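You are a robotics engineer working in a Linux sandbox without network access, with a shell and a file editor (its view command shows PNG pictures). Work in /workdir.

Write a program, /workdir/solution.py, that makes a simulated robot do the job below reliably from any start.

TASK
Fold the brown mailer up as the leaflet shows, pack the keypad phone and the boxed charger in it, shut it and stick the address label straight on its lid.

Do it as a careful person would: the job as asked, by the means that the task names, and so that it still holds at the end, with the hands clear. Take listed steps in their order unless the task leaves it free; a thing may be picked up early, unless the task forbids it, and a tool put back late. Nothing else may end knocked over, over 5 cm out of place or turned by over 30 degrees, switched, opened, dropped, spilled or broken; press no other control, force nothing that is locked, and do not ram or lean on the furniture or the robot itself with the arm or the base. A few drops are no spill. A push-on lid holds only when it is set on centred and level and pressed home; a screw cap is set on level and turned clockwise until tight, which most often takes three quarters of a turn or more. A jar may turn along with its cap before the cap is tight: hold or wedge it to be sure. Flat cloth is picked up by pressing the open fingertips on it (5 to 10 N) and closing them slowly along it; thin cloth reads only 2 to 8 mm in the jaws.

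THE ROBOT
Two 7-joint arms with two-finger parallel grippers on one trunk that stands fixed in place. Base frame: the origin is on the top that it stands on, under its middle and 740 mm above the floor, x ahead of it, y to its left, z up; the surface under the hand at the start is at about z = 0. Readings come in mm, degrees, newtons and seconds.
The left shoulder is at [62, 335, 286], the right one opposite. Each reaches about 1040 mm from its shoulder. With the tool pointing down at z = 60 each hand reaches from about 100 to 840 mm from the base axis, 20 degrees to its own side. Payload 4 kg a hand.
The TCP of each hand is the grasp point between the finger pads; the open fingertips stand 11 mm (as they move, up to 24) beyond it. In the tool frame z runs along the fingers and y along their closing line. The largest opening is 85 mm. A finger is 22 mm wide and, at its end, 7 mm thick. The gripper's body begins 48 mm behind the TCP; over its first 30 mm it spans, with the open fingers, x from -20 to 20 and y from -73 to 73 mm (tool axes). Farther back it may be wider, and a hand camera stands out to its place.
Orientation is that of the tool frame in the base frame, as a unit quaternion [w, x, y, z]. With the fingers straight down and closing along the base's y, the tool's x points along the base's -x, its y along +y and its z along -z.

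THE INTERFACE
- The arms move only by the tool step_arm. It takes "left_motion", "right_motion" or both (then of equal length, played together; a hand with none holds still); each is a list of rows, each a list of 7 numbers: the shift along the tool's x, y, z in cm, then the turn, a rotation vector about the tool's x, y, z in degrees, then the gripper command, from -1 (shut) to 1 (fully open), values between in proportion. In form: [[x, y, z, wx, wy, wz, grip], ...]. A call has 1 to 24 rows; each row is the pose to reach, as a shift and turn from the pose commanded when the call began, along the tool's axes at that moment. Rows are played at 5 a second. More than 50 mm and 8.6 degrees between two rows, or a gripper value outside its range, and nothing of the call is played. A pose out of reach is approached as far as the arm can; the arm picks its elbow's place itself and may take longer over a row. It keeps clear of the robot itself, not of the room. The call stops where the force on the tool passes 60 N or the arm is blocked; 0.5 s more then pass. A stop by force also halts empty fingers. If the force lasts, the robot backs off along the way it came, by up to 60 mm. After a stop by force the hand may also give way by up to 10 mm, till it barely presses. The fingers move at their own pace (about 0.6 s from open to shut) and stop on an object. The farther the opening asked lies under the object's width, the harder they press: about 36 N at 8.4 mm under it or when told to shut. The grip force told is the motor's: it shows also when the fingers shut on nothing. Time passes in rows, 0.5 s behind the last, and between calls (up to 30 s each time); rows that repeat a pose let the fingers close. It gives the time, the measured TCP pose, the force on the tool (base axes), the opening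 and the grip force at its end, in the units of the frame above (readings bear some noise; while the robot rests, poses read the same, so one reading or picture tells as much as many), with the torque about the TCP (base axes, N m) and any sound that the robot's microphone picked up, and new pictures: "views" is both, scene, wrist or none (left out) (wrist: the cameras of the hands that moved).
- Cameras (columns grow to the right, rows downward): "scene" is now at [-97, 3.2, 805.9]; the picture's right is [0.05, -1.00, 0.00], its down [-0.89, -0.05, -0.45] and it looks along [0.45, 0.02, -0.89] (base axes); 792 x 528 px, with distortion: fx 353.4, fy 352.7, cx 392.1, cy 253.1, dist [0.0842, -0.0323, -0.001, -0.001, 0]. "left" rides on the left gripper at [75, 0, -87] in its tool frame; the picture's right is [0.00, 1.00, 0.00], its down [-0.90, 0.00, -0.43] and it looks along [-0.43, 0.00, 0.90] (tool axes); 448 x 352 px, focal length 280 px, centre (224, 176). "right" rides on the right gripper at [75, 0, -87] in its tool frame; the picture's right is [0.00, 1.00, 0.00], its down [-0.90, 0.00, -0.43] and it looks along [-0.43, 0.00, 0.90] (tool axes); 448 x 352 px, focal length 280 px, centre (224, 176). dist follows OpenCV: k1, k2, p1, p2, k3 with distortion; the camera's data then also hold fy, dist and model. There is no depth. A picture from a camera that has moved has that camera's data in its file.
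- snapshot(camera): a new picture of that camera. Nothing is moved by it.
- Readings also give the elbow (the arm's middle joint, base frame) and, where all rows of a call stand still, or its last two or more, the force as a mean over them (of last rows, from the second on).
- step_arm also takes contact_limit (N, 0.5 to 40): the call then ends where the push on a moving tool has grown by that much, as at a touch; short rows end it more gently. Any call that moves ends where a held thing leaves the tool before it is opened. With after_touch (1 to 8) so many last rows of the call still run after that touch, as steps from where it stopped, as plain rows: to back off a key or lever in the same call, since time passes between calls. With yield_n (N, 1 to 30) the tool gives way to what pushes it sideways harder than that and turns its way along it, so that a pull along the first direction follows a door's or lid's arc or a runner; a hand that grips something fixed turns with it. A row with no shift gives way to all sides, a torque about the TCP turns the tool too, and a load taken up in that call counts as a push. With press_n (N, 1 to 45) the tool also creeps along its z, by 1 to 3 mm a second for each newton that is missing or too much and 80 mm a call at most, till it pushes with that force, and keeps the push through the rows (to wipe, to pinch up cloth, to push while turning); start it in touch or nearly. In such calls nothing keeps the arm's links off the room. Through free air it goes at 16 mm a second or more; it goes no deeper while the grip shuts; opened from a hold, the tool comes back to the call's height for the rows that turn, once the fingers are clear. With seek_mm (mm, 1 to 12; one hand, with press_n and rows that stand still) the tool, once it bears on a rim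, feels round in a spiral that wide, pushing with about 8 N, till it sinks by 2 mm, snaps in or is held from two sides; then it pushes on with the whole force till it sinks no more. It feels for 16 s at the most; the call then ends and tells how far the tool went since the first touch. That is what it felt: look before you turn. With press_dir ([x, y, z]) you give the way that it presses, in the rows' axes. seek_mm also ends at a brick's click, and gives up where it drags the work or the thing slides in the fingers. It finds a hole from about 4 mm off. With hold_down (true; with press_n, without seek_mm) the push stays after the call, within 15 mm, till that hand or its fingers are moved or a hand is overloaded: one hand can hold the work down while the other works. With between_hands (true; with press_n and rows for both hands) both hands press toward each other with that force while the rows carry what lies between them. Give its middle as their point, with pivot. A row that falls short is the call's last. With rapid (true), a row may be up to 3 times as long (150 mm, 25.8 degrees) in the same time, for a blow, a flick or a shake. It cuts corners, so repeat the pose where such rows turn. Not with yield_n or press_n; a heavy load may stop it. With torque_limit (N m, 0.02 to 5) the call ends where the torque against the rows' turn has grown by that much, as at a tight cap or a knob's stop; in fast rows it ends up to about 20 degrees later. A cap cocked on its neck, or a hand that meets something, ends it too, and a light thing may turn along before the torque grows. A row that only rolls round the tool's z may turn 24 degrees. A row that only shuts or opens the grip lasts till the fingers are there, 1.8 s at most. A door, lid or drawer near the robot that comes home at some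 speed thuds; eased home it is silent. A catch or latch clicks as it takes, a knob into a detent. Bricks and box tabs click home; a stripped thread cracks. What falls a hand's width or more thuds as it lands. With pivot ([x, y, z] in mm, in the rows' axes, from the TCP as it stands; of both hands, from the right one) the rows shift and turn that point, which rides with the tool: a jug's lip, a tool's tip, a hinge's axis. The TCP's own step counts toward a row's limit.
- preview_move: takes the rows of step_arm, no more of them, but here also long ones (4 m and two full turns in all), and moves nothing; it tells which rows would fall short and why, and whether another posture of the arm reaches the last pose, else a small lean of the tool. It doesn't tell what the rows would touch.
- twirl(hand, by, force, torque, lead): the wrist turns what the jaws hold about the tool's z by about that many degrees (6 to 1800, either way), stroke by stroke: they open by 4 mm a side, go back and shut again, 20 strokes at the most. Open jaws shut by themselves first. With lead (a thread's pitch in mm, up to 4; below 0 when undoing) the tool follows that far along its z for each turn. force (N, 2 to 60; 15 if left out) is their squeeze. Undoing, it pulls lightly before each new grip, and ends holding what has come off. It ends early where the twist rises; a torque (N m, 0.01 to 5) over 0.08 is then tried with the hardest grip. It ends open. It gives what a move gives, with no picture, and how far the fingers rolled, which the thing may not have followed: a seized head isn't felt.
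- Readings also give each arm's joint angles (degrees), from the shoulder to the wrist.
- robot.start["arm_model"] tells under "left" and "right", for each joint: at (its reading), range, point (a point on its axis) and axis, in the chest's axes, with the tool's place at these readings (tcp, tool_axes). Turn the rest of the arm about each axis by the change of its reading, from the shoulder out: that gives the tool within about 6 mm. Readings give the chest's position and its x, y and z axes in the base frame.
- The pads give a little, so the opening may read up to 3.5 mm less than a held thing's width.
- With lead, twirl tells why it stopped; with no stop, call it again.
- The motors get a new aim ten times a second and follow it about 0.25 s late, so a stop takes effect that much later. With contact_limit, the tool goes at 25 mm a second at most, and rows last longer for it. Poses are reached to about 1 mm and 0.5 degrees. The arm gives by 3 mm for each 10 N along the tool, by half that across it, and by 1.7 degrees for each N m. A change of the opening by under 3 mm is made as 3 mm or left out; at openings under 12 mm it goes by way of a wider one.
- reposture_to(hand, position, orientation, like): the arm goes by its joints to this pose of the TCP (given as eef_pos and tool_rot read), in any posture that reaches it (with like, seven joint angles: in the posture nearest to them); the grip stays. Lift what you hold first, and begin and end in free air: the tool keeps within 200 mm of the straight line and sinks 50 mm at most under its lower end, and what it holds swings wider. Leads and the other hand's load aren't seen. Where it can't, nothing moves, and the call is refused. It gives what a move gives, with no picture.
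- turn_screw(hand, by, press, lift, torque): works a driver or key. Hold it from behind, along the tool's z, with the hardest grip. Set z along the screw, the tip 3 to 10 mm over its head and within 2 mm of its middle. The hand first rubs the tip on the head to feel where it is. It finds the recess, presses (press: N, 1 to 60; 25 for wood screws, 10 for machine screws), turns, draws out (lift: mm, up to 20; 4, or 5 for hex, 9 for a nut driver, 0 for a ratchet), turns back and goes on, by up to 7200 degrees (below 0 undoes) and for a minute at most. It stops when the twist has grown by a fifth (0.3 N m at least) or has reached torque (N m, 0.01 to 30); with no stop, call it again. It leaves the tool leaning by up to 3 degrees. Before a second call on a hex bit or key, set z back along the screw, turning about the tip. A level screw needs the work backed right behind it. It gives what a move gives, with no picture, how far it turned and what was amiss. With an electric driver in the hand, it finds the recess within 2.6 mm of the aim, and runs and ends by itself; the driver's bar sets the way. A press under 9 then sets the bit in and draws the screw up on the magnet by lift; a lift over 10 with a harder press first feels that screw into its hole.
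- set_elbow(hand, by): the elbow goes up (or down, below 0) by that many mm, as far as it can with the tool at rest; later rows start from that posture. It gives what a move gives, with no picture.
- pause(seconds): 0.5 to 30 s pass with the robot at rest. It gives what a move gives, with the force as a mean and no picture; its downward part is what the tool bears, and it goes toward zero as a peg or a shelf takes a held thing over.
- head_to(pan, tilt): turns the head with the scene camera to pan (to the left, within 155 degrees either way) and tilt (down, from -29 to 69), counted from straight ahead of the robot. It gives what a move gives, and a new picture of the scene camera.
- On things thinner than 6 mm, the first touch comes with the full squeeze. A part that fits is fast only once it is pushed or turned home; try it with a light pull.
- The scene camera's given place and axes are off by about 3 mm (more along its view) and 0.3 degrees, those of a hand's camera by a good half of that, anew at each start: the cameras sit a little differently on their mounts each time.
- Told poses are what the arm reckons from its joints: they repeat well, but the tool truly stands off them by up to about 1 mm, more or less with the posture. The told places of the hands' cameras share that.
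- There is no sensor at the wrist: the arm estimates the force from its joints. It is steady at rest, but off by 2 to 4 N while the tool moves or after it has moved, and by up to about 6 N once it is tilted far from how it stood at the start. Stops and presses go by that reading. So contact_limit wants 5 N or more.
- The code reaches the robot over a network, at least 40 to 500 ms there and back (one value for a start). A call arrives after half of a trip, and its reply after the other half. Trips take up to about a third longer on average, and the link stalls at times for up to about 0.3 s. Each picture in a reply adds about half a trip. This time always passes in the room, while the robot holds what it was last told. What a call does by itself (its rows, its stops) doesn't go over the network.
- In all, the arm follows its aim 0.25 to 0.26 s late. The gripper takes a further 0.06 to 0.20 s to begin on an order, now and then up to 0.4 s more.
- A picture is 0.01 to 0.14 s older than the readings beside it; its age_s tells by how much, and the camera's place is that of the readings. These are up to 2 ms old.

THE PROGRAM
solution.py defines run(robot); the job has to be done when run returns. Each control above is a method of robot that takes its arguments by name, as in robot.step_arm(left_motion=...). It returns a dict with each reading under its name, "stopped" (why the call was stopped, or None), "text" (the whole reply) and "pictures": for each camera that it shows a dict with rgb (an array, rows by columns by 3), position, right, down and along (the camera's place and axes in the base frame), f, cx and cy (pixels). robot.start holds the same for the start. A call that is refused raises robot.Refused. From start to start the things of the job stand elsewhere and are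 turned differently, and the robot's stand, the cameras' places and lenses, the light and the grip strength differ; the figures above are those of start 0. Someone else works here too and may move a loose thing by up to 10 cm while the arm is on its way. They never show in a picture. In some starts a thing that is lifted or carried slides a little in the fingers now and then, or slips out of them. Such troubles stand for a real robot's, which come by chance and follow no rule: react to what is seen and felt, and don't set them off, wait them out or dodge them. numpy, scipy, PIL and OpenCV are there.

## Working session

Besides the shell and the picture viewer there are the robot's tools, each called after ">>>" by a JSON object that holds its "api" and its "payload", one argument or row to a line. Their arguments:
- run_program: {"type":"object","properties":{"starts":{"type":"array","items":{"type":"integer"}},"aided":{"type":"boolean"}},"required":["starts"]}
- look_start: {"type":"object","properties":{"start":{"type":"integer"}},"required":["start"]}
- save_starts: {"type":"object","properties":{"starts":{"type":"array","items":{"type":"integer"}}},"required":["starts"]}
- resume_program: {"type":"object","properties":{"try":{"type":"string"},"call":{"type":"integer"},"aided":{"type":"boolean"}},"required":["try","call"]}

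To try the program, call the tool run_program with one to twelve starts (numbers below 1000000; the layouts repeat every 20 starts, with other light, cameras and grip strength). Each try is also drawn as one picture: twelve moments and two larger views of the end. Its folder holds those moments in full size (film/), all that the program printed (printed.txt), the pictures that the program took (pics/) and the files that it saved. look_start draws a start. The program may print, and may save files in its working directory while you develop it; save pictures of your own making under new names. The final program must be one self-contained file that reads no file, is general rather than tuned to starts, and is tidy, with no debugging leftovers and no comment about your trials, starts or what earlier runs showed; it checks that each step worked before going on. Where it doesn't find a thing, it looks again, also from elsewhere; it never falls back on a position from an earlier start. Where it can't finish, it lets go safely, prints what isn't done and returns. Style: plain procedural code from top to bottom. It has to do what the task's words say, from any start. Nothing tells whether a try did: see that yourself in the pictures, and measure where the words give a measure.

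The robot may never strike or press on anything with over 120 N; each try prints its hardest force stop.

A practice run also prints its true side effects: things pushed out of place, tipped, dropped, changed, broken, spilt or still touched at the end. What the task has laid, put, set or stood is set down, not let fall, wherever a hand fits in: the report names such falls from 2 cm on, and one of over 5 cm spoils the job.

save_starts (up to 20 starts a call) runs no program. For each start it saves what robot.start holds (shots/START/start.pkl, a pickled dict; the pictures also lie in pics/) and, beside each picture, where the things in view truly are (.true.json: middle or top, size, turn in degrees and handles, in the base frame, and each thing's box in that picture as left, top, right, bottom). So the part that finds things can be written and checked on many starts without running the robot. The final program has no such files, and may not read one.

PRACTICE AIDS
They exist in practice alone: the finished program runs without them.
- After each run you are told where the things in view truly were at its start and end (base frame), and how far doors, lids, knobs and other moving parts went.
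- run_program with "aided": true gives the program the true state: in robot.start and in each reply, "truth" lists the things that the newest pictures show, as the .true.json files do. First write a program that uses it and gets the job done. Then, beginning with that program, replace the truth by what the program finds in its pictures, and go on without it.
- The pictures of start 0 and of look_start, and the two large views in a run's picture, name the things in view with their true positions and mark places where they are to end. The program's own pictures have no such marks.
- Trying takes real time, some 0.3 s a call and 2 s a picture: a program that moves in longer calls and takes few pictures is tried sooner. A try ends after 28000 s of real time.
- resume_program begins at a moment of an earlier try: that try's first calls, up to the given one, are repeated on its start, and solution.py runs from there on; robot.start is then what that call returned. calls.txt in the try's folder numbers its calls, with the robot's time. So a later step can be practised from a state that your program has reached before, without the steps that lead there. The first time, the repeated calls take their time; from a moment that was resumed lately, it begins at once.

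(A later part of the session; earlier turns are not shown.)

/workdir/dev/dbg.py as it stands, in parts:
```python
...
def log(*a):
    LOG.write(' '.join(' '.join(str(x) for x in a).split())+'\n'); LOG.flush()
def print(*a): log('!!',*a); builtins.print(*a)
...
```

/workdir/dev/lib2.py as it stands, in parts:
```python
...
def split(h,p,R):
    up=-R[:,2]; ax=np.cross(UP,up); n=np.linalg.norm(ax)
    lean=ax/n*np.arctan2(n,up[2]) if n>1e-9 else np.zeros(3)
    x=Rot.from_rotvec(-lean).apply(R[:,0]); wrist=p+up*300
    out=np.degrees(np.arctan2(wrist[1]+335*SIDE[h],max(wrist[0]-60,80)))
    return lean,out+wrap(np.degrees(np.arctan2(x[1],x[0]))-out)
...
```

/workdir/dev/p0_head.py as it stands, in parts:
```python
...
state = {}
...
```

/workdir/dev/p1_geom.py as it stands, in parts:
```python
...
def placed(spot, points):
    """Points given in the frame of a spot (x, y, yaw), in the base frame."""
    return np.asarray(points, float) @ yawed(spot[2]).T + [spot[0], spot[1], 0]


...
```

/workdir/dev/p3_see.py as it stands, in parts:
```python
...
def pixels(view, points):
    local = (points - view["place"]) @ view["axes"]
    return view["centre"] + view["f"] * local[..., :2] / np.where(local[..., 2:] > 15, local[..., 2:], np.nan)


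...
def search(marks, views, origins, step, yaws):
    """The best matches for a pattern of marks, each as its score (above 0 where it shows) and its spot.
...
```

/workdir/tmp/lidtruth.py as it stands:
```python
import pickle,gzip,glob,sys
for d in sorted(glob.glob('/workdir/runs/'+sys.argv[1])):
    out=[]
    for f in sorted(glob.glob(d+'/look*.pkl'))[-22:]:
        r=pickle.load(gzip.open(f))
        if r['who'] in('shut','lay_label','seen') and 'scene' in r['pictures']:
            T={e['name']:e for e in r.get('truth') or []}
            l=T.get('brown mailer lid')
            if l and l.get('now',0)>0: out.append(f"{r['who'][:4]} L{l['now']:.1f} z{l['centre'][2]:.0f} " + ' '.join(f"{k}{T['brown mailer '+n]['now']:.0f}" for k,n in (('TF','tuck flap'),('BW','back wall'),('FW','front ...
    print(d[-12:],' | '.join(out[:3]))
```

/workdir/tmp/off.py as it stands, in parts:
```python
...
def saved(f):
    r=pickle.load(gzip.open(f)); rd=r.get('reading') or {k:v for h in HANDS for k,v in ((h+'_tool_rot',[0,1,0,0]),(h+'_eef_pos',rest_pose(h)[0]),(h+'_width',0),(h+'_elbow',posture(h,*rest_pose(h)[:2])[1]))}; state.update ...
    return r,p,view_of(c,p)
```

View /workdir/tmp/a.png

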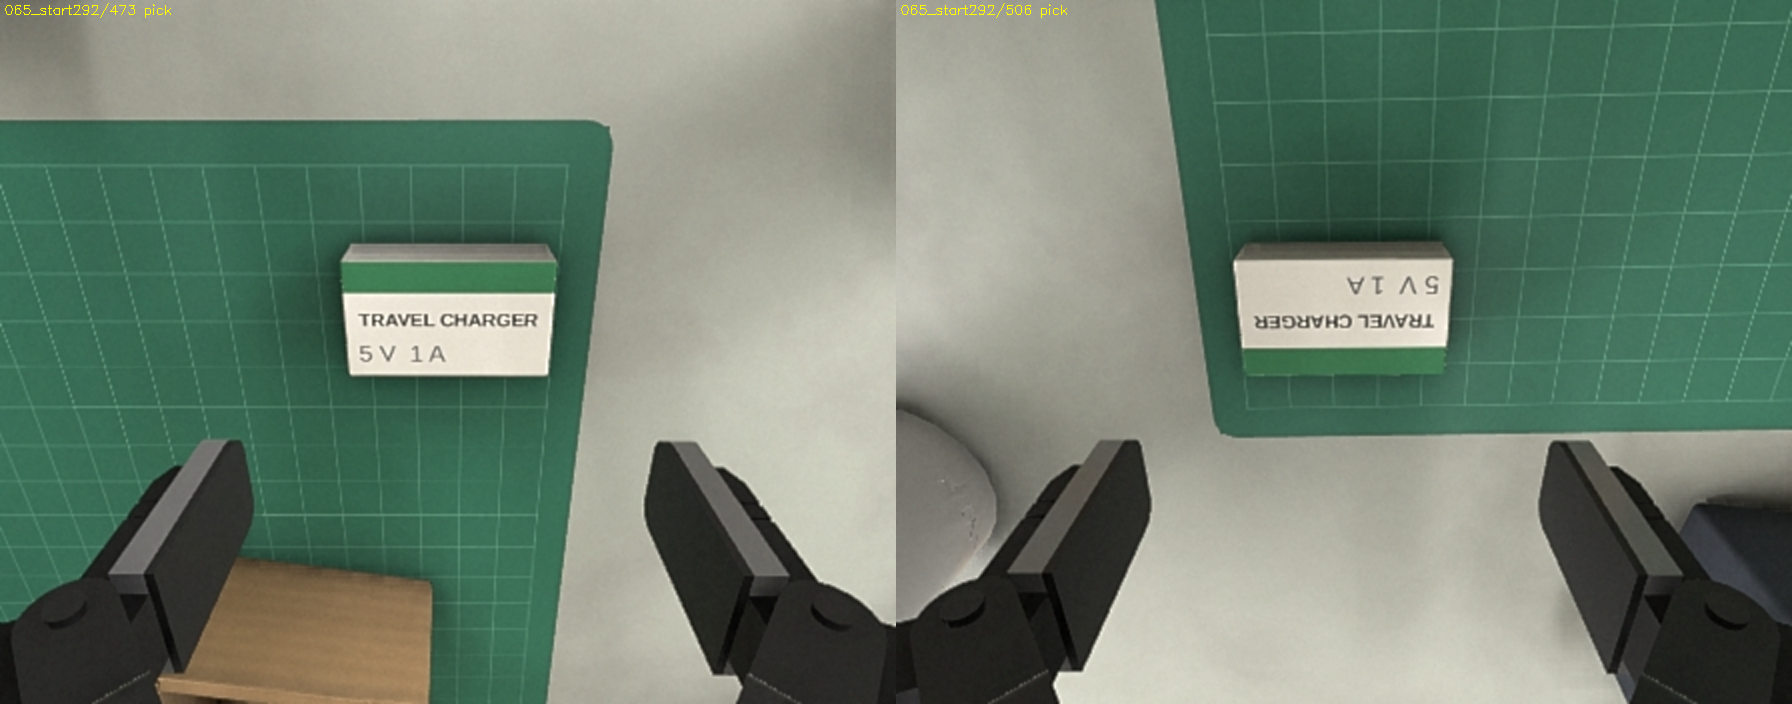

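```bash
cd /workdir && grep -h '^F.*charger' runs/06[0-9]_*/log.txt | awk '{print}' | python -c "
import sys,re
n=0;bad=0
for l in sys.stdin:
    m=re.search(r'err\[(.*)\]',l)
    if not m: print(l.strip()); continue
    e=[float(x) for x in m.group(1).split()]; n+=1
    if max(abs(e[0]),abs(e[1]))>5: bad+=1; print(l.strip())
print(n,bad)"; grep -h -B8 'did not close on the charger' runs/065_start284/log.txt | cut -c1-150
cat > tmp/c1.py <<'E'
exec(open('/workdir/tmp/off.py').read())
np.set_printoptions(precision=2)
for f in sorted(glob.glob('/workdir/runs/06[45]_*/log.txt')):
    d=f[:-8]
    for l in open(f):
        m=re.match(r'F(\d+) (pick|look_inside) charger',l)
        if m:
            r,p,v=saved(f'{d}/look{int(m.group(1)):03d}.pkl')
            e=[t for t in r['truth'] if t['name']=='boxed charger']
            if not e: continue
            sp=(*e[0]['centre'][:2],e[0]['yaw'])
            lg=np.log(p['rgb'].astype(np.float32)+4)-state['grey'][v['camera']]
            out=[]
            z=24+(3 if m.group(2)!='pick' else 0)
            for y in (16,0,-28,28):
                px=pixels(v,placed(sp,[(x,y,z) for x in range(-30,31,5)]))[None]
                c=np.nanmedian(cv2.remap(lg,px.astype(np.float32),None,cv2.INTER_LINEAR)[0],0)
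                out.append(f"gb{c[1]-c[2]:5.2f} gr{c[1]-c[0]:5.2f}")
            print(d[-12:],m.group(2)[:4],' | '.join(out))
E
python tmp/c1.py
```

```text
F317 seek charger None 0.46 17:0 None
F322 seek charger None 0.47 17:0 None
F326 seek charger None 0.46 17:0 None
F330 seek charger None 0.46 17:0 None
F335 seek charger None 0.47 17:0 None
F341 seek charger None 0.46 17:0 None
F345 seek charger None 0.46 17:0 None
F18 seek charger None 0.49 14:0 None
F18 seek charger None 0.22 7:7 None
F23 seek charger None 0.29 9:4 None
F18 seek charger None 0.40 14:0 None
F18 seek charger None 0.43 14:1 None
F23 seek charger None 0.30 9:5 None
F18 seek charger None 0.40 14:0 None
F473 pick charger [ 270. -229. -0.] 0.50 58:0 err[ 0.3 11.3 -0.2]
F506 pick charger [ 272. -229. -1.] 0.50 60:0 err[ 1.5 11.3 0.1]
F539 pick charger [ 272. -229. -1.] 0.50 61:0 err[ 1.4 11.3 -0.2]
195 3
m159 put t326 L[565 -18 82] F[ 0 -0 0] w61.3 e3
m160 >pick t330 L[565 -19 210] F[ 0 -1 0] w61.3 e4
m161 >pick t334 L~[383 -83 209] F[ 1 -2 0] w61.3 e2
m162 >pick t335 L[382 -83 111] F[-2 0 1] w61.3 e5
F163 pick charger [426. 374. 54.] 0.50 56:0 err[ 1.1 0.8 -0.4]
m164 pick t336 L[383 -81 50] F[0 1 1] w61.3 e4
m165 pick t338 L[383 -82 9] F[-1 1 1] w61.3 e4
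m166 pick t340 L[383 -82 9] F[-1 1 0] w37.3 e4
!! Trying again: the fingers did not close on the chargerTraceback (most recent call last):
  File "/workdir/tmp/c1.py", line 8, in <module>
    r,p,v=saved(f'{d}/look{int(m.group(1)):03d}.pkl')
          ~~~~~^^^^^^^^^^^^^^^^^^^^^^^^^^^^^^^^^^^^^^
  File "<string>", line 31, in saved
  File "<string>", line 515, in view_of
  File "<string>", line 486, in robot_balls
KeyError: 'load'
```

```bash
cd /workdir && python - <<'E'
s=open('tmp/off.py').read()
s=s.replace("state.update(reading=rd,mount=r['mount'],grey=r['grey']);","state.update({k:r[k] for k in ('load','source','lay','locked','box','folds','pending') if k in r}); state.update(reading=rd,mount=r['mount'],grey=r['grey']);")
open('tmp/off.py','w').write(s)
E
python tmp/c1.py; grep -A12 'did not close on the charger' runs/065_start284/log.txt | cut -c1-150 | grep F1
```

```text
064_start240 pick gb 0.26 gr 0.53 | gb-0.02 gr-0.02 | gb 0.00 gr 0.00 | gb-0.00 gr 0.00
064_start240 pick gb 0.30 gr 0.63 | gb-0.03 gr-0.02 | gb 0.01 gr 0.02 | gb-0.00 gr-0.03
064_start240 look gb 0.22 gr 0.46 | gb-0.02 gr-0.03 | gb-0.05 gr-0.01 | gb 0.30 gr-0.18
064_start241 pick gb 0.25 gr 0.53 | gb-0.03 gr-0.01 | gb-0.00 gr 0.02 | gb 0.00 gr 0.03
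064_start241 pick gb 0.32 gr 0.68 | gb-0.03 gr-0.01 | gb-0.00 gr 0.00 | gb-0.00 gr 0.02
064_start241 look gb 0.34 gr 0.66 | gb-0.02 gr-0.02 | gb 0.28 gr-0.14 | gb-0.15 gr-0.01
064_start242 pick gb 0.27 gr 0.56 | gb-0.01 gr-0.01 | gb 0.00 gr 0.04 | gb 0.00 gr 0.01
064_start243 pick gb 0.23 gr 0.52 | gb-0.03 gr 0.01 | gb-0.01 gr 0.01 | gb 0.02 gr-0.02
064_start243 pick gb 0.29 gr 0.64 | gb-0.02 gr-0.04 | gb 0.01 gr 0.02 | gb 0.01 gr-0.00
064_start243 look gb 0.24 gr 0.50 | gb-0.00 gr-0.01 | gb-0.11 gr 0.04 | gb 0.30 gr-0.14
064_start247 pick gb 0.24 gr 0.50 | gb-0.03 gr-0.02 | gb 0.04 gr 0.02 | gb-0.01 gr-0.01
064_start247 look gb 0.25 gr 0.50 | gb-0.02 gr-0.04 | gb 0.28 gr-0.19 | gb-0.11 gr-0.01
064_start249 pick gb 0.26 gr 0.55 | gb 0.17 gr-0.03 | gb 0.00 gr 0.01 | gb-0.00 gr 0.02
064_start249 pick gb 0.24 gr 0.52 | gb-0.01 gr-0.01 | gb-0.01 gr 0.01 | gb-0.02 gr 0.01
064_start249 pick gb 0.28 gr 0.59 | gb 0.03 gr-0.02 | gb 0.02 gr-0.01 | gb 0.00 gr 0.01
064_start249 look gb 0.30 gr 0.60 | gb-0.04 gr-0.01 | gb 0.30 gr-0.16 | gb-0.14 gr 0.02
064_start250 pick gb 0.25 gr 0.54 | gb-0.04 gr-0.01 | gb-0.03 gr 0.00 | gb 0.02 gr 0.00
064_start250 look gb 0.25 gr 0.52 | gb-0.00 gr-0.01 | gb-0.13 gr 0.03 | gb 0.29 gr-0.16
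064_start252 pick gb 0.23 gr 0.49 | gb-0.03 gr-0.01 | gb 0.00 gr 0.02 | gb-0.00 gr 0.01
064_start252 pick gb 0.28 gr 0.63 | gb-0.02 gr-0.02 | gb 0.12 gr 0.56 | gb 0.05 gr 0.20
064_start252 look gb 0.25 gr 0.55 | gb-0.03 gr-0.02 | gb-0.14 gr-0.04 | gb 0.27 gr-0.17
064_start254 pick gb 0.26 gr 0.54 | gb-0.02 gr-0.00 | gb 0.00 gr 0.03 | gb-0.01 gr 0.02
064_start254 pick gb 0.25 gr 0.54 | gb-0.02 gr-0.00 | gb 0.01 gr 0.03 | gb-0.00 gr 0.02
064_start254 pick gb 0.28 gr 0.58 | gb-0.01 gr 0.00 | gb 0.02 gr 0.01 | gb 0.00 gr 0.03
064_start254 look gb 0.34 gr 0.65 | gb-0.03 gr-0.01 | gb 0.29 gr-0.14 | gb-0.04 gr 0.03
064_start255 pick gb 0.25 gr 0.53 | gb-0.02 gr-0.00 | gb-0.00 gr 0.01 | gb 0.09 gr 0.40
064_start255 pick gb 0.30 gr 0.62 | gb-0.02 gr-0.02 | gb 0.00 gr 0.01 | gb 0.00 gr-0.02
064_start255 look gb 0.24 gr 0.51 | gb-0.02 gr-0.02 | gb-0.13 gr 0.01 | gb 0.29 gr-0.17
064_start259 pick gb 0.30 gr 0.61 | gb-0.02 gr-0.02 | gb 0.02 gr 0.00 | gb 0.03 gr-0.01
064_start259 look gb 0.27 gr 0.50 | gb 0.03 gr-0.04 | gb-0.10 gr-0.02 | gb 0.28 gr-0.18
064_start266 pick gb 0.25 gr 0.53 | gb-0.03 gr-0.02 | gb 0.08 gr 0.40 | gb 0.06 gr 0.01
064_start266 pick gb 0.30 gr 0.64 | gb-0.01 gr-0.02 | gb 0.02 gr 0.02 | gb-0.01 gr-0.03
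064_start266 look gb 0.24 gr 0.53 | gb-0.00 gr-0.02 | gb-0.14 gr 0.01 | gb 0.29 gr-0.18
065_start242 pick gb 0.26 gr 0.57 | gb-0.02 gr-0.00 | gb 0.00 gr 0.03 | gb 0.02 gr 0.03
065_start242 pick gb 0.29 gr 0.62 | gb-0.01 gr-0.01 | gb-0.00 gr 0.03 | gb 0.01 gr 0.01
065_start242 pick gb 0.28 gr 0.63 | gb-0.00 gr 0.00 | gb-0.00 gr 0.02 | gb 0.01 gr 0.03
065_start242 pick gb 0.31 gr 0.66 | gb-0.00 gr 0.01 | gb-0.01 gr-0.01 | gb 0.01 gr 0.01
065_start242 look gb 0.33 gr 0.64 | gb-0.03 gr-0.01 | gb 0.29 gr-0.14 | gb-0.13 gr-0.03
065_start243 pick gb 0.24 gr 0.51 | gb-0.03 gr 0.02 | gb-0.01 gr 0.01 | gb 0.03 gr-0.02
065_start243 pick gb 0.30 gr 0.66 | gb-0.02 gr-0.03 | gb 0.01 gr 0.02 | gb 0.00 gr-0.01
065_start243 look gb 0.25 gr 0.52 | gb-0.01 gr 0.02 | gb-0.15 gr-0.00 | gb 0.30 gr-0.14
065_start255 pick gb 0.25 gr 0.53 | gb-0.02 gr-0.01 | gb-0.01 gr 0.02 | gb 0.09 gr 0.39
065_start255 pick gb 0.30 gr 0.62 | gb-0.01 gr-0.02 | gb 0.01 gr 0.01 | gb 0.01 gr-0.01
065_start255 look gb 0.25 gr 0.52 | gb-0.04 gr-0.01 | gb-0.15 gr-0.01 | gb 0.29 gr-0.17
065_start284 pick gb 0.26 gr 0.54 | gb-0.01 gr-0.02 | gb-0.01 gr 0.01 | gb-0.00 gr 0.02
065_start284 pick gb 0.26 gr 0.56 | gb-0.01 gr-0.02 | gb-0.01 gr 0.01 | gb-0.00 gr 0.01
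065_start284 pick gb 0.29 gr 0.62 | gb 0.04 gr-0.03 | gb-0.00 gr 0.02 | gb 0.03 gr-0.02
065_start284 look gb 0.25 gr 0.52 | gb 0.04 gr-0.04 | gb-0.13 gr 0.01 | gb 0.29 gr-0.15
065_start288 pick gb 0.25 gr 0.54 | gb-0.03 gr-0.01 | gb 0.05 gr-0.01 | gb 0.00 gr 0.02
065_start288 look gb 0.32 gr 0.59 | gb 0.00 gr-0.02 | gb 0.29 gr-0.14 | gb-0.11 gr 0.02
065_start291 pick gb 0.24 gr 0.54 | gb-0.02 gr-0.01 | gb 0.06 gr 0.03 | gb 0.00 gr 0.09
065_start291 pick gb 0.26 gr 0.57 | gb-0.03 gr-0.00 | gb 0.05 gr 0.06 | gb-0.02 gr 0.01
065_start291 look gb 0.29 gr 0.65 | gb-0.03 gr 0.03 | gb 0.30 gr-0.14 | gb-0.14 gr 0.04
065_start292 pick gb 0.21 gr 0.45 | gb-0.03 gr-0.01 | gb-0.00 gr 0.01 | gb-0.02 gr 0.01
065_start292 pick gb 0.31 gr 0.64 | gb 0.00 gr-0.02 | gb 0.15 gr 0.58 | gb 0.05 gr 0.20
065_start292 pick gb 0.29 gr 0.62 | gb-0.02 gr-0.00 | gb 0.12 gr 0.28 | gb 0.11 gr 0.50
065_start292 pick gb 0.28 gr 0.59 | gb-0.01 gr-0.00 | gb 0.10 gr 0.21 | gb 0.11 gr 0.50
065_start293 pick gb 0.26 gr 0.56 | gb-0.02 gr 0.00 | gb-0.01 gr 0.03 | gb-0.01 gr 0.02
065_start293 pick gb 0.25 gr 0.54 | gb-0.04 gr-0.00 | gb 0.07 gr 0.01 | gb-0.01 gr 0.02
065_start293 look gb 0.31 gr 0.62 | gb-0.05 gr-0.01 | gb 0.29 gr-0.16 | gb-0.12 gr-0.00
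065_start297 pick gb 0.32 gr 0.65 | gb 0.02 gr-0.02 | gb-0.00 gr-0.03 | gb 0.00 gr 0.01
065_start297 pick gb 0.29 gr 0.61 | gb-0.00 gr-0.01 | gb 0.02 gr-0.02 | gb 0.01 gr 0.02
065_start297 pick gb 0.31 gr 0.68 | gb-0.01 gr-0.01 | gb-0.01 gr 0.00 | gb 0.01 gr 0.01
065_start297 look gb 0.30 gr 0.64 | gb 0.03 gr 0.01 | gb 0.30 gr-0.16 | gb-0.13 gr 0.05
065_start298 pick gb 0.25 gr 0.52 | gb-0.02 gr-0.01 | gb 0.04 gr-0.03 | gb-0.00 gr 0.01
065_start298 look gb 0.31 gr 0.61 | gb-0.02 gr-0.02 | gb 0.29 gr-0.16 | gb-0.11 gr 0.02
F179 seek charger [409. 306. 51.] 1.00 59:0 err[ 1.5 0.5 -0.6]
```

```bash
cd /workdir && for r in 065_start247 065_start296 065_start243 065_start288; do echo "== $r"; grep -E 'roll_side|^T' runs/$r/log.txt | cut -c1-110 | sed -n '7,26p' | grep -v 'roll_side t[0-9]*$'; done; echo SECOND; for r in runs/065_*; do echo "== $r"; grep -E 'roll_side.* L\[|^T.*ROW' $r/log.txt | cut -c1-140 | grep -A3 -E 'L\[ ?(8[5-9]|9.) .* (1.|2.)\] .* w(1[5-9]|2[0-4])' | head -4; done
```

```text
== 065_start247
m252 roll_side t436 R[-83 -14 60] F[2 2 2] w59.7 e23
m253 roll_side t440 R[-90 -12 25] F[3 1 8] w22.5 e24
m254 roll_side t441 R[-91 -12 25] F[5 1 6] w21.3 e24
T255 roll g23.0 FW90 BW88 RBE-16 LFE89 LOW89 LWT90 LIW74 err[-0.9 0.8 0.6]
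m256 roll_side t442 R[-91 -12 25] F[5 1 7] w21.3 e24
T257 roll g22.5 FW90 BW88 RBE-16 LFE89 LOW89 LWT89 LIW75 err[-0.9 0.8 0.6]
m259 roll_side t445 R[-91 -12 25] F[4 1 8] w20.7 e24
T260 roll g22.1 FW90 BW88 RBE-16 LFE89 LOW89 LWT88 LIW77 err[-0.9 0.8 0.6]
m262 roll_side t448 R[-91 -12 25] F[3 1 8] w20.4 e24
T263 roll g21.0 FW90 BW88 RBE-16 LFE89 LOW89 LWT87 LIW78 err[-0.9 0.8 0.6]
m265 roll_side t451 R[-91 -12 26] F[3 1 9] w20.1 e24
T266 roll g20.1 FW90 BW88 RBE-16 LFE89 LOW89 LWT86 LIW80 err[-0.9 0.8 0.6]
m268 roll_side t454 R[-92 -9 16] F[ 4 -0 2] w26.4 e24
m269 roll_side t455 R[-95 -17 85] F[-0 3 1] w25.5 e22
== 065_start296
T231 roll g20.3 FW90 BW88 RBE-22 LFE89 LOW89 LWT94 LIW68 err[-0.5 0.4 -0.4]
m232 roll_side t485 R[-90 -12 24] F[ 7 -1 9] w22.9 e6
T233 roll g19.7 FW90 BW88 RBE-22 LFE89 LOW89 LWT94 LIW69 err[-0.5 1.4 -0.4]
m235 roll_side t489 R[-90 -12 24] F[ 6 -1 9] w22.0 e6
T236 roll g19.1 FW90 BW88 RBE-22 LFE89 LOW89 LWT92 LIW71 err[-0.5 1.4 -0.4]
m238 roll_side t493 R[-91 -12 24] F[ 6 -0 10] w22.0 e5
T239 roll g17.9 FW90 BW88 RBE-22 LFE89 LOW89 LWT91 LIW73 err[-0.5 1.4 -0.4]
m241 roll_side t496 R[-91 -12 24] F[ 4 -0 10] w21.6 e6
T242 roll g21.5 FW90 BW88 RBE-22 LFE89 LOW89 LWT90 LIW75 err[-0.5 1.4 -0.4]
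m244 roll_side t500 R[-92 -9 16] F[ 3 -1 5] w26.8 e6
m245 roll_side t502 R[-95 -17 86] F[-1 -1 -0] w25.9 e7
m281 roll_side t562 R[-75 -14 62] F[ 1 -2 0] w66.1 e6
m282 roll_side t565 R[-82 -14 32] F[11 -3 9] w59.6 e4
m283 roll_side t566 R[-84 -13 31] F[14 -4 7] w59.6 e4
T284 roll g18.9 FW90 BW87 RBE-22 LFE89 LOW82 LWT5 LIW119 err[-0.3 5.2 0.3]
m285 roll_side t567 R[-84 -13 31] F[13 -3 7] w59.2 e5
== 065_start243
T237 roll g20.0 FW90 BW87 RBE-20 LFE89 LOW89 LWT88 LIW77 err[-0.4 -0. -0.2]
m238 roll_side t459 R[-90 -10 22] F[5 1 9] w21.3 e25
T239 roll g19.7 FW90 BW87 RBE-20 LFE89 LOW89 LWT87 LIW78 err[-0.4 -0. -0.2]
m241 roll_side t462 R[-92 -10 22] F[ 3 2 11] w18.1 e26
T242 roll g16.4 FW90 BW87 RBE-20 LFE89 LOW89 LWT78 LIW91 err[-0.4 -0. -0.2]
m244 roll_side t466 R[-92 -10 22] F[ 3 1 11] w17.3 e25
T245 roll g14.1 FW90 BW87 RBE-20 LFE89 LOW89 LWT77 LIW94 err[-0.4 -0. -0.2]
m247 roll_side t471 R[-95 -9 10] F[-0 -2 1] w9.7 e27
!! m247 roll_side ['heard: click, click']
T248 roll g21.5 FW90 BW87 RBE-20 LFE90 LOW90 LWT81 LIW99 err[ 0.6 -0. 0.8]
m249 roll_side t473 R[-95 -9 14] F[-0 -1 -1] w26.5 e27
m250 roll_side t474 R[-95 -17 85] F[-0 0 1] w26.5 e29
m336 roll_side t617 L[234 -2 106] F[0 4 0] w0.0 e50
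m337 roll_side t619 L~[234 -2 106] F[2 3 1] w0.0 e6
m338 roll_side t621 L[250 -8 36] F[0 3 4] w0.0 e85
m339 roll_side t624 L~[250 -8 35] F[-0 3 2] w0.0 e10
m340 roll_side t627 L[ 93 -15 102] F[1 2 2] w62.4 e34
== 065_start288
T243 roll g26.5 FW90 BW88 RBE-18 LFE89 LOW89 LWT84 LIW84 err[1. 1.3 0.7]
m244 roll_side t511 R[-92 -11 25] F[ 2 2 13] w19.2 e16
T245 roll g25.9 FW90 BW88 RBE-18 LFE89 LOW89 LWT83 LIW85 err[1. 1.3 0.7]
m247 roll_side t515 R[-93 -11 25] F[ 1 2 13] w18.4 e16
T248 roll g23.5 FW90 BW88 RBE-18 LFE89 LOW89 LWT80 LIW88 err[1. 1.3 0.7]
m250 roll_side t519 R[-93 -12 25] F[ 1 2 13] w17.7 e17
T251 roll g20.8 FW90 BW88 RBE-18 LFE89 LOW89 LWT78 LIW91 err[1. 1.3 0.7]
m253 roll_side t524 R[-96 -13 15] F[-5 -4 10] w9.5 e18
!! m253 roll_side ['heard: click, click']
T254 roll g23.3 FW90 BW88 RBE-18 LFE90 LOW90 LWT82 LIW98 err[1. 1.3 0.7]
m255 roll_side t526 R[-96 -9 14] F[-3 2 -2] w26.4 e18
m256 roll_side t528 R[-95 -16 84] F[-2 -1 -1] w26.4 e17
m355 roll_side t700 L[234 -3 106] F[ 1 -1 0] w0.0 e17
m356 roll_side t701 L[249 -8 35] F[ 1 -0 0] w0.0 e4
m357 roll_side t704 L[100 -15 106] F[ 4 -1 1] w39.6 e26
m358 roll_side t705 L[ 92 -15 102] F[ 0 -0 2] w61.5 e32
m359 roll_side t708 L[ 77 -15 74] F[ 1 -0 2] w62.1 e31
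SECOND
== runs/065_start242
m416 roll_side t732 L[91 -9 17] F[-4 1 -1] w18.8 e35
m417 roll_side t733 L[ 95 -10 18] F[-2 2 0] w9.2 e35
T418 roll g11.5 FW90 BW89 TF84 RFE90 ROW90 RWT71 RIW109 LOW90 LWT88 err[-0.9 -0.4 0.2]
m419 roll_side t736 L[95 -8 9] F[-1 -0 -2] w9.6 e34
== runs/065_start243
m343 roll_side t633 L[ 91 -10 19] F[-0 4 3] w19.2 e35
m344 roll_side t634 L[ 96 -10 20] F[2 3 3] w9.7 e35
T345 roll g17.2 FW90 BW89 RFE90 RBE90 ROW90 RWT72 RIW108 LFE90 LOW90 LWT88 err[ 0.1 -1.4 0.6]
m346 roll_side t637 L[95 -9 6] F[-2 0 -5] w9.2 e35
== runs/065_start247
== runs/065_start255
m352 roll_side t662 L[ 90 -10 18] F[-4 -1 -1] w19.2 e22
m353 roll_side t663 L[ 95 -10 18] F[-1 2 0] w9.7 e22
T354 roll g18.7 FW90 BW90 RFE90 RBE90 ROW90 RWT71 RIW110 LOW90 LWT92 LIW88 err[-0.8 0.5 0.5]
m355 roll_side t666 L[ 95 -11 12] F[-2 -1 3] w9.7 e22
== runs/065_start284
== runs/065_start288
m361 roll_side t713 L[ 92 -10 18] F[ 0 -1 -2] w18.0 e36
m362 roll_side t714 L[ 95 -11 18] F[ 1 -0 0] w9.2 e36
T363 roll g20.2 FW90 BW89 RFE90 ROW90 RWT71 RIW109 LOW90 LWT93 LIW87 err[1.7 0.3 0.3]
m364 roll_side t718 L[ 95 -10 12] F[ 2 -2 4] w9.2 e35
== runs/065_start291
m348 roll_side t631 L[91 -9 18] F[-4 -1 -3] w17.5 e14
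m349 roll_side t633 L[ 94 -10 18] F[-2 2 1] w9.5 e15
T350 roll g25.6 FW90 BW89 TF83 RFE90 ROW90 RWT70 RIW110 LOW90 LWT92 LIW87 err[0.8 0.9 0.4]
m351 roll_side t636 L[ 94 -10 9] F[-4 -1 -3] w9.5 e14
== runs/065_start292
m396 roll_side t681 L[ 92 -10 18] F[ 0 1 -1] w19.2 e30
m397 roll_side t682 L[ 95 -10 19] F[ 2 1 -0] w9.7 e30
T398 roll g8.3 FW90 BW89 RFE90 ROW90 RWT71 RIW109 LLW96 LOW90 LWT90 err[ 0.7 -0.3 0.2]
m399 roll_side t685 L[96 -9 8] F[ 1 -1 -6] w9.7 e30
== runs/065_start293
m390 roll_side t777 L[90 -9 18] F[-3 -1 -2] w20.0 e11
m391 roll_side t778 L[ 95 -10 19] F[-1 -1 -1] w9.2 e12
T392 roll g6.4 FW90 BW89 RFE90 ROW90 RWT71 RIW109 LLW95 LOW90 LWT89 LIW90 err[ 0.9 -0.1 0.6]
m393 roll_side t781 L[95 -9 8] F[-1 -2 -5] w9.7 e15
== runs/065_start296
== runs/065_start297
m400 roll_side t679 L[ 89 -13 27] F[-0 0 14] w20.4 e12
m401 roll_side t680 L[ 91 -13 27] F[-3 -1 13] w17.6 e12
T402 roll g26.3 FW90 BW88 RFE89 ROW89 RWT80 RIW88 LOW90 LWT92 LIW87 err[-0.2 0.9 0.3]
m403 roll_side t682 L[ 91 -13 28] F[-1 0 14] w17.6 e12
== runs/065_start298
m347 roll_side t638 L[ 91 -10 18] F[-2 -1 -2] w17.9 e21
m348 roll_side t639 L[ 95 -10 19] F[ 2 -0 0] w9.4 e22
T349 roll g27.9 FW90 BW89 TF82 RFE90 ROW90 RWT70 RIW110 LOW90 LWT88 err[1.2 0.1 0.2]
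m350 roll_side t642 L[ 94 -10 17] F[ 4 2 14] w9.8 e25
```

```bash
cd /workdir && python tmp/lidtruth.py '065_*'; cat tmp/t4.py; cat tmp/sub.py; cat dev/p6_label.py
```

```text
065_start242 shut L90.7 z63 TF89 BW91 FW89 | lay_ L90.7 z63 TF89 BW91 FW89 | seen L91.3 z62 TF88 BW91 FW89
065_start243 shut L90.7 z63 TF89 BW91 FW89 | lay_ L90.7 z63 TF89 BW91 FW89 | seen L91.3 z62 TF88 BW91 FW89
065_start247 
065_start255 shut L90.6 z63 TF89 BW91 FW89 | lay_ L90.6 z63 TF89 BW91 FW89 | seen L91.0 z63 TF89 BW91 FW89
065_start284 shut L90.7 z63 TF89 BW91 FW89 | lay_ L90.7 z63 TF89 BW91 FW89 | seen L90.7 z63 TF89 BW91 FW89
065_start288 shut L91.3 z62 TF88 BW91 FW89 | lay_ L91.3 z62 TF88 BW91 FW89 | seen L90.2 z63 TF90 BW91 FW89
065_start291 shut L90.8 z63 TF89 BW91 FW89 | lay_ L90.8 z63 TF89 BW91 FW89 | seen L91.2 z62 TF88 BW91 FW89
065_start292 
065_start293 shut L90.8 z63 TF89 BW91 FW89 | lay_ L90.8 z63 TF89 BW91 FW89 | seen L91.3 z62 TF88 BW91 FW89
065_start296 
065_start297 shut L90.8 z63 TF89 BW91 FW89 | lay_ L90.8 z63 TF89 BW91 FW89 | seen L91.3 z62 TF88 BW91 FW89
065_start298 shut L90.4 z63 TF89 BW91 FW89 | lay_ L90.4 z63 TF89 BW91 FW89 | seen L91.3 z62 TF88 BW91 FW89
import sys
exec(open('/workdir/tmp/off.py').read())
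import copy,collections
def ld(run,ns):
    V=[]
    for n in ns:
        r=pickle.load(gzip.open(f'{run}/look{n:03d}.pkl')); state.update({k:v for k,v in r.items() if k not in('pictures','truth')})
        (c,p),=r['pictures'].items(); V.append(view_of(c,p))
    if isinstance(state['pending'],dict): state['pending']=[state['pending']] if state['pending'] else []
    return V,{e['name']:e for e in r.get('truth') or []}
_v=brown_vote; VV=[]
def brown_vote(v,a,b=None):
    r=_v(v,a,b)
    if b is not None: VV.append(r)
    return r
votes=collections.defaultdict(list)
for run in sorted(glob.glob('/workdir/runs/'+sys.argv[1])):
    for l in open(run+'/log.txt'):
        if not re.match(r'L\d+ (?!seek)',l): continue
        n=int(l.split()[0][1:]); who=l.split()[1]; k=len(re.search(r'(\d+:\d+/?)+',l)[0].split('/'))
        V,T=ld(run,range(n-k+1,n+1)); ref=vec(*map(float,re.search(r'\[([^]]*)\]',l)[1].split()))
        if state['pending'] and 'inner' in str(state['pending']):
            s=list(state['pending'][0])[0][1]; state['folds'].update(side_folds(s,37,0,0)); state['pending']=[side_folds(s,*a) for a in ((0,0,0),(37,0,0),(50,45,60),(90,82,98))]
        if who=='seen' or state['pending'] and state['pending'][0].get('lid')==90: doubt_lid()
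        pend=state['pending'] and str(list(state['pending'][-1])[0]); VV.clear()
        try: fit_mailer(V,proof=-.1); r=''
        except Trouble as t: r=str(t)
        if pend: votes[who+pend].append(VV[-1])
        e=np.hypot(*(vec(*state['box'][:2])-ref[:2]))
        if r or e>3 or state['pending']: print(run[-3:],n,who,r,vec(*state['box']),ref,T.get('brown mailer',{}).get('centre'),np.round(VV,2).tolist(),state['pending'] and {k:round(state['folds'].get(k,0)) for k in state['pending'][-1]},flush=True)
for k,v in votes.items(): print(k,np.round(sorted(v)[:4],2).tolist(),len(v))
def sub(f,*pairs):
    f='/workdir/dev/'+f+'.py'; s=open(f).read()
    for a,b in pairs:
        assert a in s,(f,a)
        s=s.replace(a,b)
    open(f,'w').write(s)
def cut(f,a,b,new=''):
    f='/workdir/dev/'+f+'.py'; s=open(f).read(); i=s.index(a); j=s.index(b,i) if b else len(s)
    open(f,'w').write(s[:i]+new+s[j:])


# ------------------------------------------------------------------ the label

LABEL_PLACE = 8


def corner_grip(style, lean, height, rise=0, back=0, deeper=0, opening=0):
    """A pose, in the label's frame, for the pinch on a corner of its free edge.

    The corner is bent up so that the hand leans by lean; the rest of the label rises by rise from its far edge.
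    The under finger stands back from the corner by back, and deeper along it."""
    corner, camera, skew = style
    R = turn([1, 0, 0], lean) @ turn([0, 1, 0], skew * corner) @ tool(camera)
    (c, s), (cr, sr), slant = cos_sin(lean), cos_sin(rise), cos_sin(skew)[1]
    bend = vec(corner * (40 - 10 * slant), 46 - 61.3 * cr, height + 61.3 * sr)
    return tips(bend + vec(0, -s, c) * (8 + 11 * slant - deeper) + vec(0, c, s) * (opening / 2 - back), R, opening)


def scoop_corner(style, lean):
    """The way down in front of the label's free edge and up under its corner."""
    deeper = max(0, 20 - 30.7 * cos_sin(lean)[1])
    steps = (40, -35, 56), (40, deeper, 56), (26, deeper, 44), (16, deeper / 4, 28), (6, 0, 13), (0, 0, 0)
    return [on(state["label"], corner_grip(style, lean, FEEDER_TOP, 0, *step)) for step in steps]


def unstick(style, laying, height):
    """The way in which the upper finger comes to hold the laid label down, and the under finger leaves its glue."""
    steps = (laying, 0, 0, 24), (15, 0, 0, 24), (4, 0, 0, 24), (-15, 0, 0, 24), (-15, -6, 0, 24), (-15, -6, 46, 70)
    return [corner_grip(style, lean, height + z, 0, back, 0, opening) for lean, z, back, opening in steps]


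def label_picks():
    """The hands, styles and leans in which the label is best taken from its feeder, each with its score."""
    def score(lean):
        way = scoop_corner(style, lean)
        room = clearance({hand: stacked(way + [raised(way[0], 200)])}, furniture(feeder=False)).min()
        return min(room, 40) - abs(lean - 35) / 5

    picks = []
    for hand, *style in product(HANDS, (-1, 1), (0, 180), (0, 15, 30, 45, 60)):
        lean = max((25, 35, 45, 55), key=score)
        picks.append((score(lean) - style[2] / 10, hand, style, lean))
    return sorted(picks, reverse=True)[:8]


def label_lays(origins, yaw, picks):
    """Every way of taking and laying the label, with its score for a mailer at each of many origins."""
    lays = []
    for (score, hand, style, lean), flip, laying in product(picks, (0, 180), (20, 30)):
        poses = [corner_grip(style, laying, LID_TOP + 45, 90 - laying), *unstick(style, laying, LID_TOP)[::2]]
        room = room_at(origins, yaw, vec([0, 0, 0]), [{hand: on((LABEL_PLACE, 0, flip), pose)} for pose in poses], furniture())
        lays.append((np.minimum(score, room) + (score + np.minimum(room, 40) + laying / 2 - 60) / 10, hand, style, lean, flip, laying))
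    return lays


def look_at_label(views):
    spot = find("label", views, state["label"], (30, 30))
    if spot is None or abs(wrap(spot[2] - state["label"][2])) > 20:
        seek("label", state["label"])
        raise Trouble("the label was not where it had been")
    state["label"] = spot


def peel_label(hand, style, lean):
    """Pinch a corner of the label and roll it about its far side till the feeder lets go of it."""
    above = perch(hand, state["label"][:2])
    make_way(hand, [above, *scoop_corner(style, lean)])
    travel({hand: above})
    look_at_label(look(hand))
    way = scoop_corner(style, lean)
    travel({hand: way[0]})
    move({hand: way[1:-1]}, mm=6)
    move({hand: way[-1:]})
    check(width(hand) > 0.1, "the fingers did not close on the label")
    slack, far_edge = force(hand), placed(state["label"], [-55 * style[0], 0, FEEDER_TOP])
    axis = yawed(state["label"][2]) @ vec(0, -style[0], 0)
    for degrees in (1.5, 3, 4.5, 6, 9):
        move({hand: [swung(way[-1], far_edge, axis, degrees)]}, mm=3)
    check(np.linalg.norm(force(hand) - slack) < 9, "the feeder did not let go of the label")
    state.update(load="label", source=(hand, way[-1]))
    move({hand: [shifted(way[-1], UP * 45), raised(way[-1], 200)]}, mm=25)


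def lowered(spot, height, share=0):
    """The pose that holds the label with its far edge on a top, and the rest of it risen by a share of the most."""
    _, style, _, _, laying = state["lay"]
    return on(spot, corner_grip(style, laying, height, share * (90 - laying)))


def let_down(spot, height):
    """Let the hanging label down on a top, from its far edge to the pinched corner, and take the fingers off it."""
    (hand, style, _, _, laying), state["load"] = state["lay"], None
    move({hand: [lowered(spot, height + 10, 1)]})
    move({hand: [lowered(spot, height, share) for share in np.linspace(1, 0, 8)] + [lowered(spot, height - 2.5)]}, mm=6)
    way = [on(spot, pose) for pose in unstick(style, laying, height)]
    move({hand: way[:-1]}, mm=4)
    move({hand: way[-1:]}, mm=3)
    move({hand: [shifted(way[-1], UP * 50)]}, mm=10)


def lay_label():
    """Take the label from its feeder and lay it on the lid."""
    def target():
        return (*placed(state["box"], [LABEL_PLACE, 0, 0])[:2], state["box"][2] + state["lay"][3])

    if state["load"] != "label":
        lays = label_lays(vec([*state["box"][:2], 0]), state["box"][2], label_picks())
        state["lay"] = max(lays, key=lambda lay: lay[0])[1:]
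        peel_label(*state["lay"][:3])
    hand = state["lay"][0]
    make_way(hand, [lowered(target(), LID_TOP)])
    travel({hand: lowered(target(), LID_TOP + 30, 1)})
    locate(*HANDS)
    check(width(hand) > 0.1, "the label slipped")
    let_down(target(), LID_TOP)


def press_label():
    """Press the label down at nine points, and see that it lies straight and wholly on the lid."""
    def seen():
        spot = find("stuck label", confirm(hand)[:1], state["box"], (40, 40))
        check(spot, "the label does not show on the lid")
        return (*within(state["box"], [*spot[:2], 0])[:2], wrap(spot[2] - state["box"][2], 180))

    hand, R = max(product(HANDS, map(tool, (FRONT, 0, 180))), key=lambda option: min(
        30, clearance({option[0]: stacked([box(tips([u, v, 70], option[1])) for u in (-40, 50) for v in (-35, 35)])},
                      furniture()).min()) + 5 * (option[0] == state["lay"][0]) + 5 * box(tips(UP, option[1]))[1][0, 0])
    make_way(hand, [box(tips([LABEL_PLACE, 0, 70], R))])
    travel({hand: box(tips([LABEL_PLACE, 0, 150], R))})
    state["pending"] = []
    for point in placed(seen(), grid((0, 0), (37, 37), 37) * [1, 0.83, 0]):
        heights = 100, LID_TOP + 6, LID_TOP + point[1] / 24 - 6, LID_TOP + point[1] / 24 - 6, 100
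        move({hand: [box(tips(point + UP * z, R)) for z in heights]}, mm=15)
    move({hand: [box(tips([LABEL_PLACE, 0, 150], R))]})
    doubt_lid()
    u, v, yaw = seen()
    state["labelled"] = abs(yaw) < 5 and abs(u) < 30 and abs(v) < 8
```

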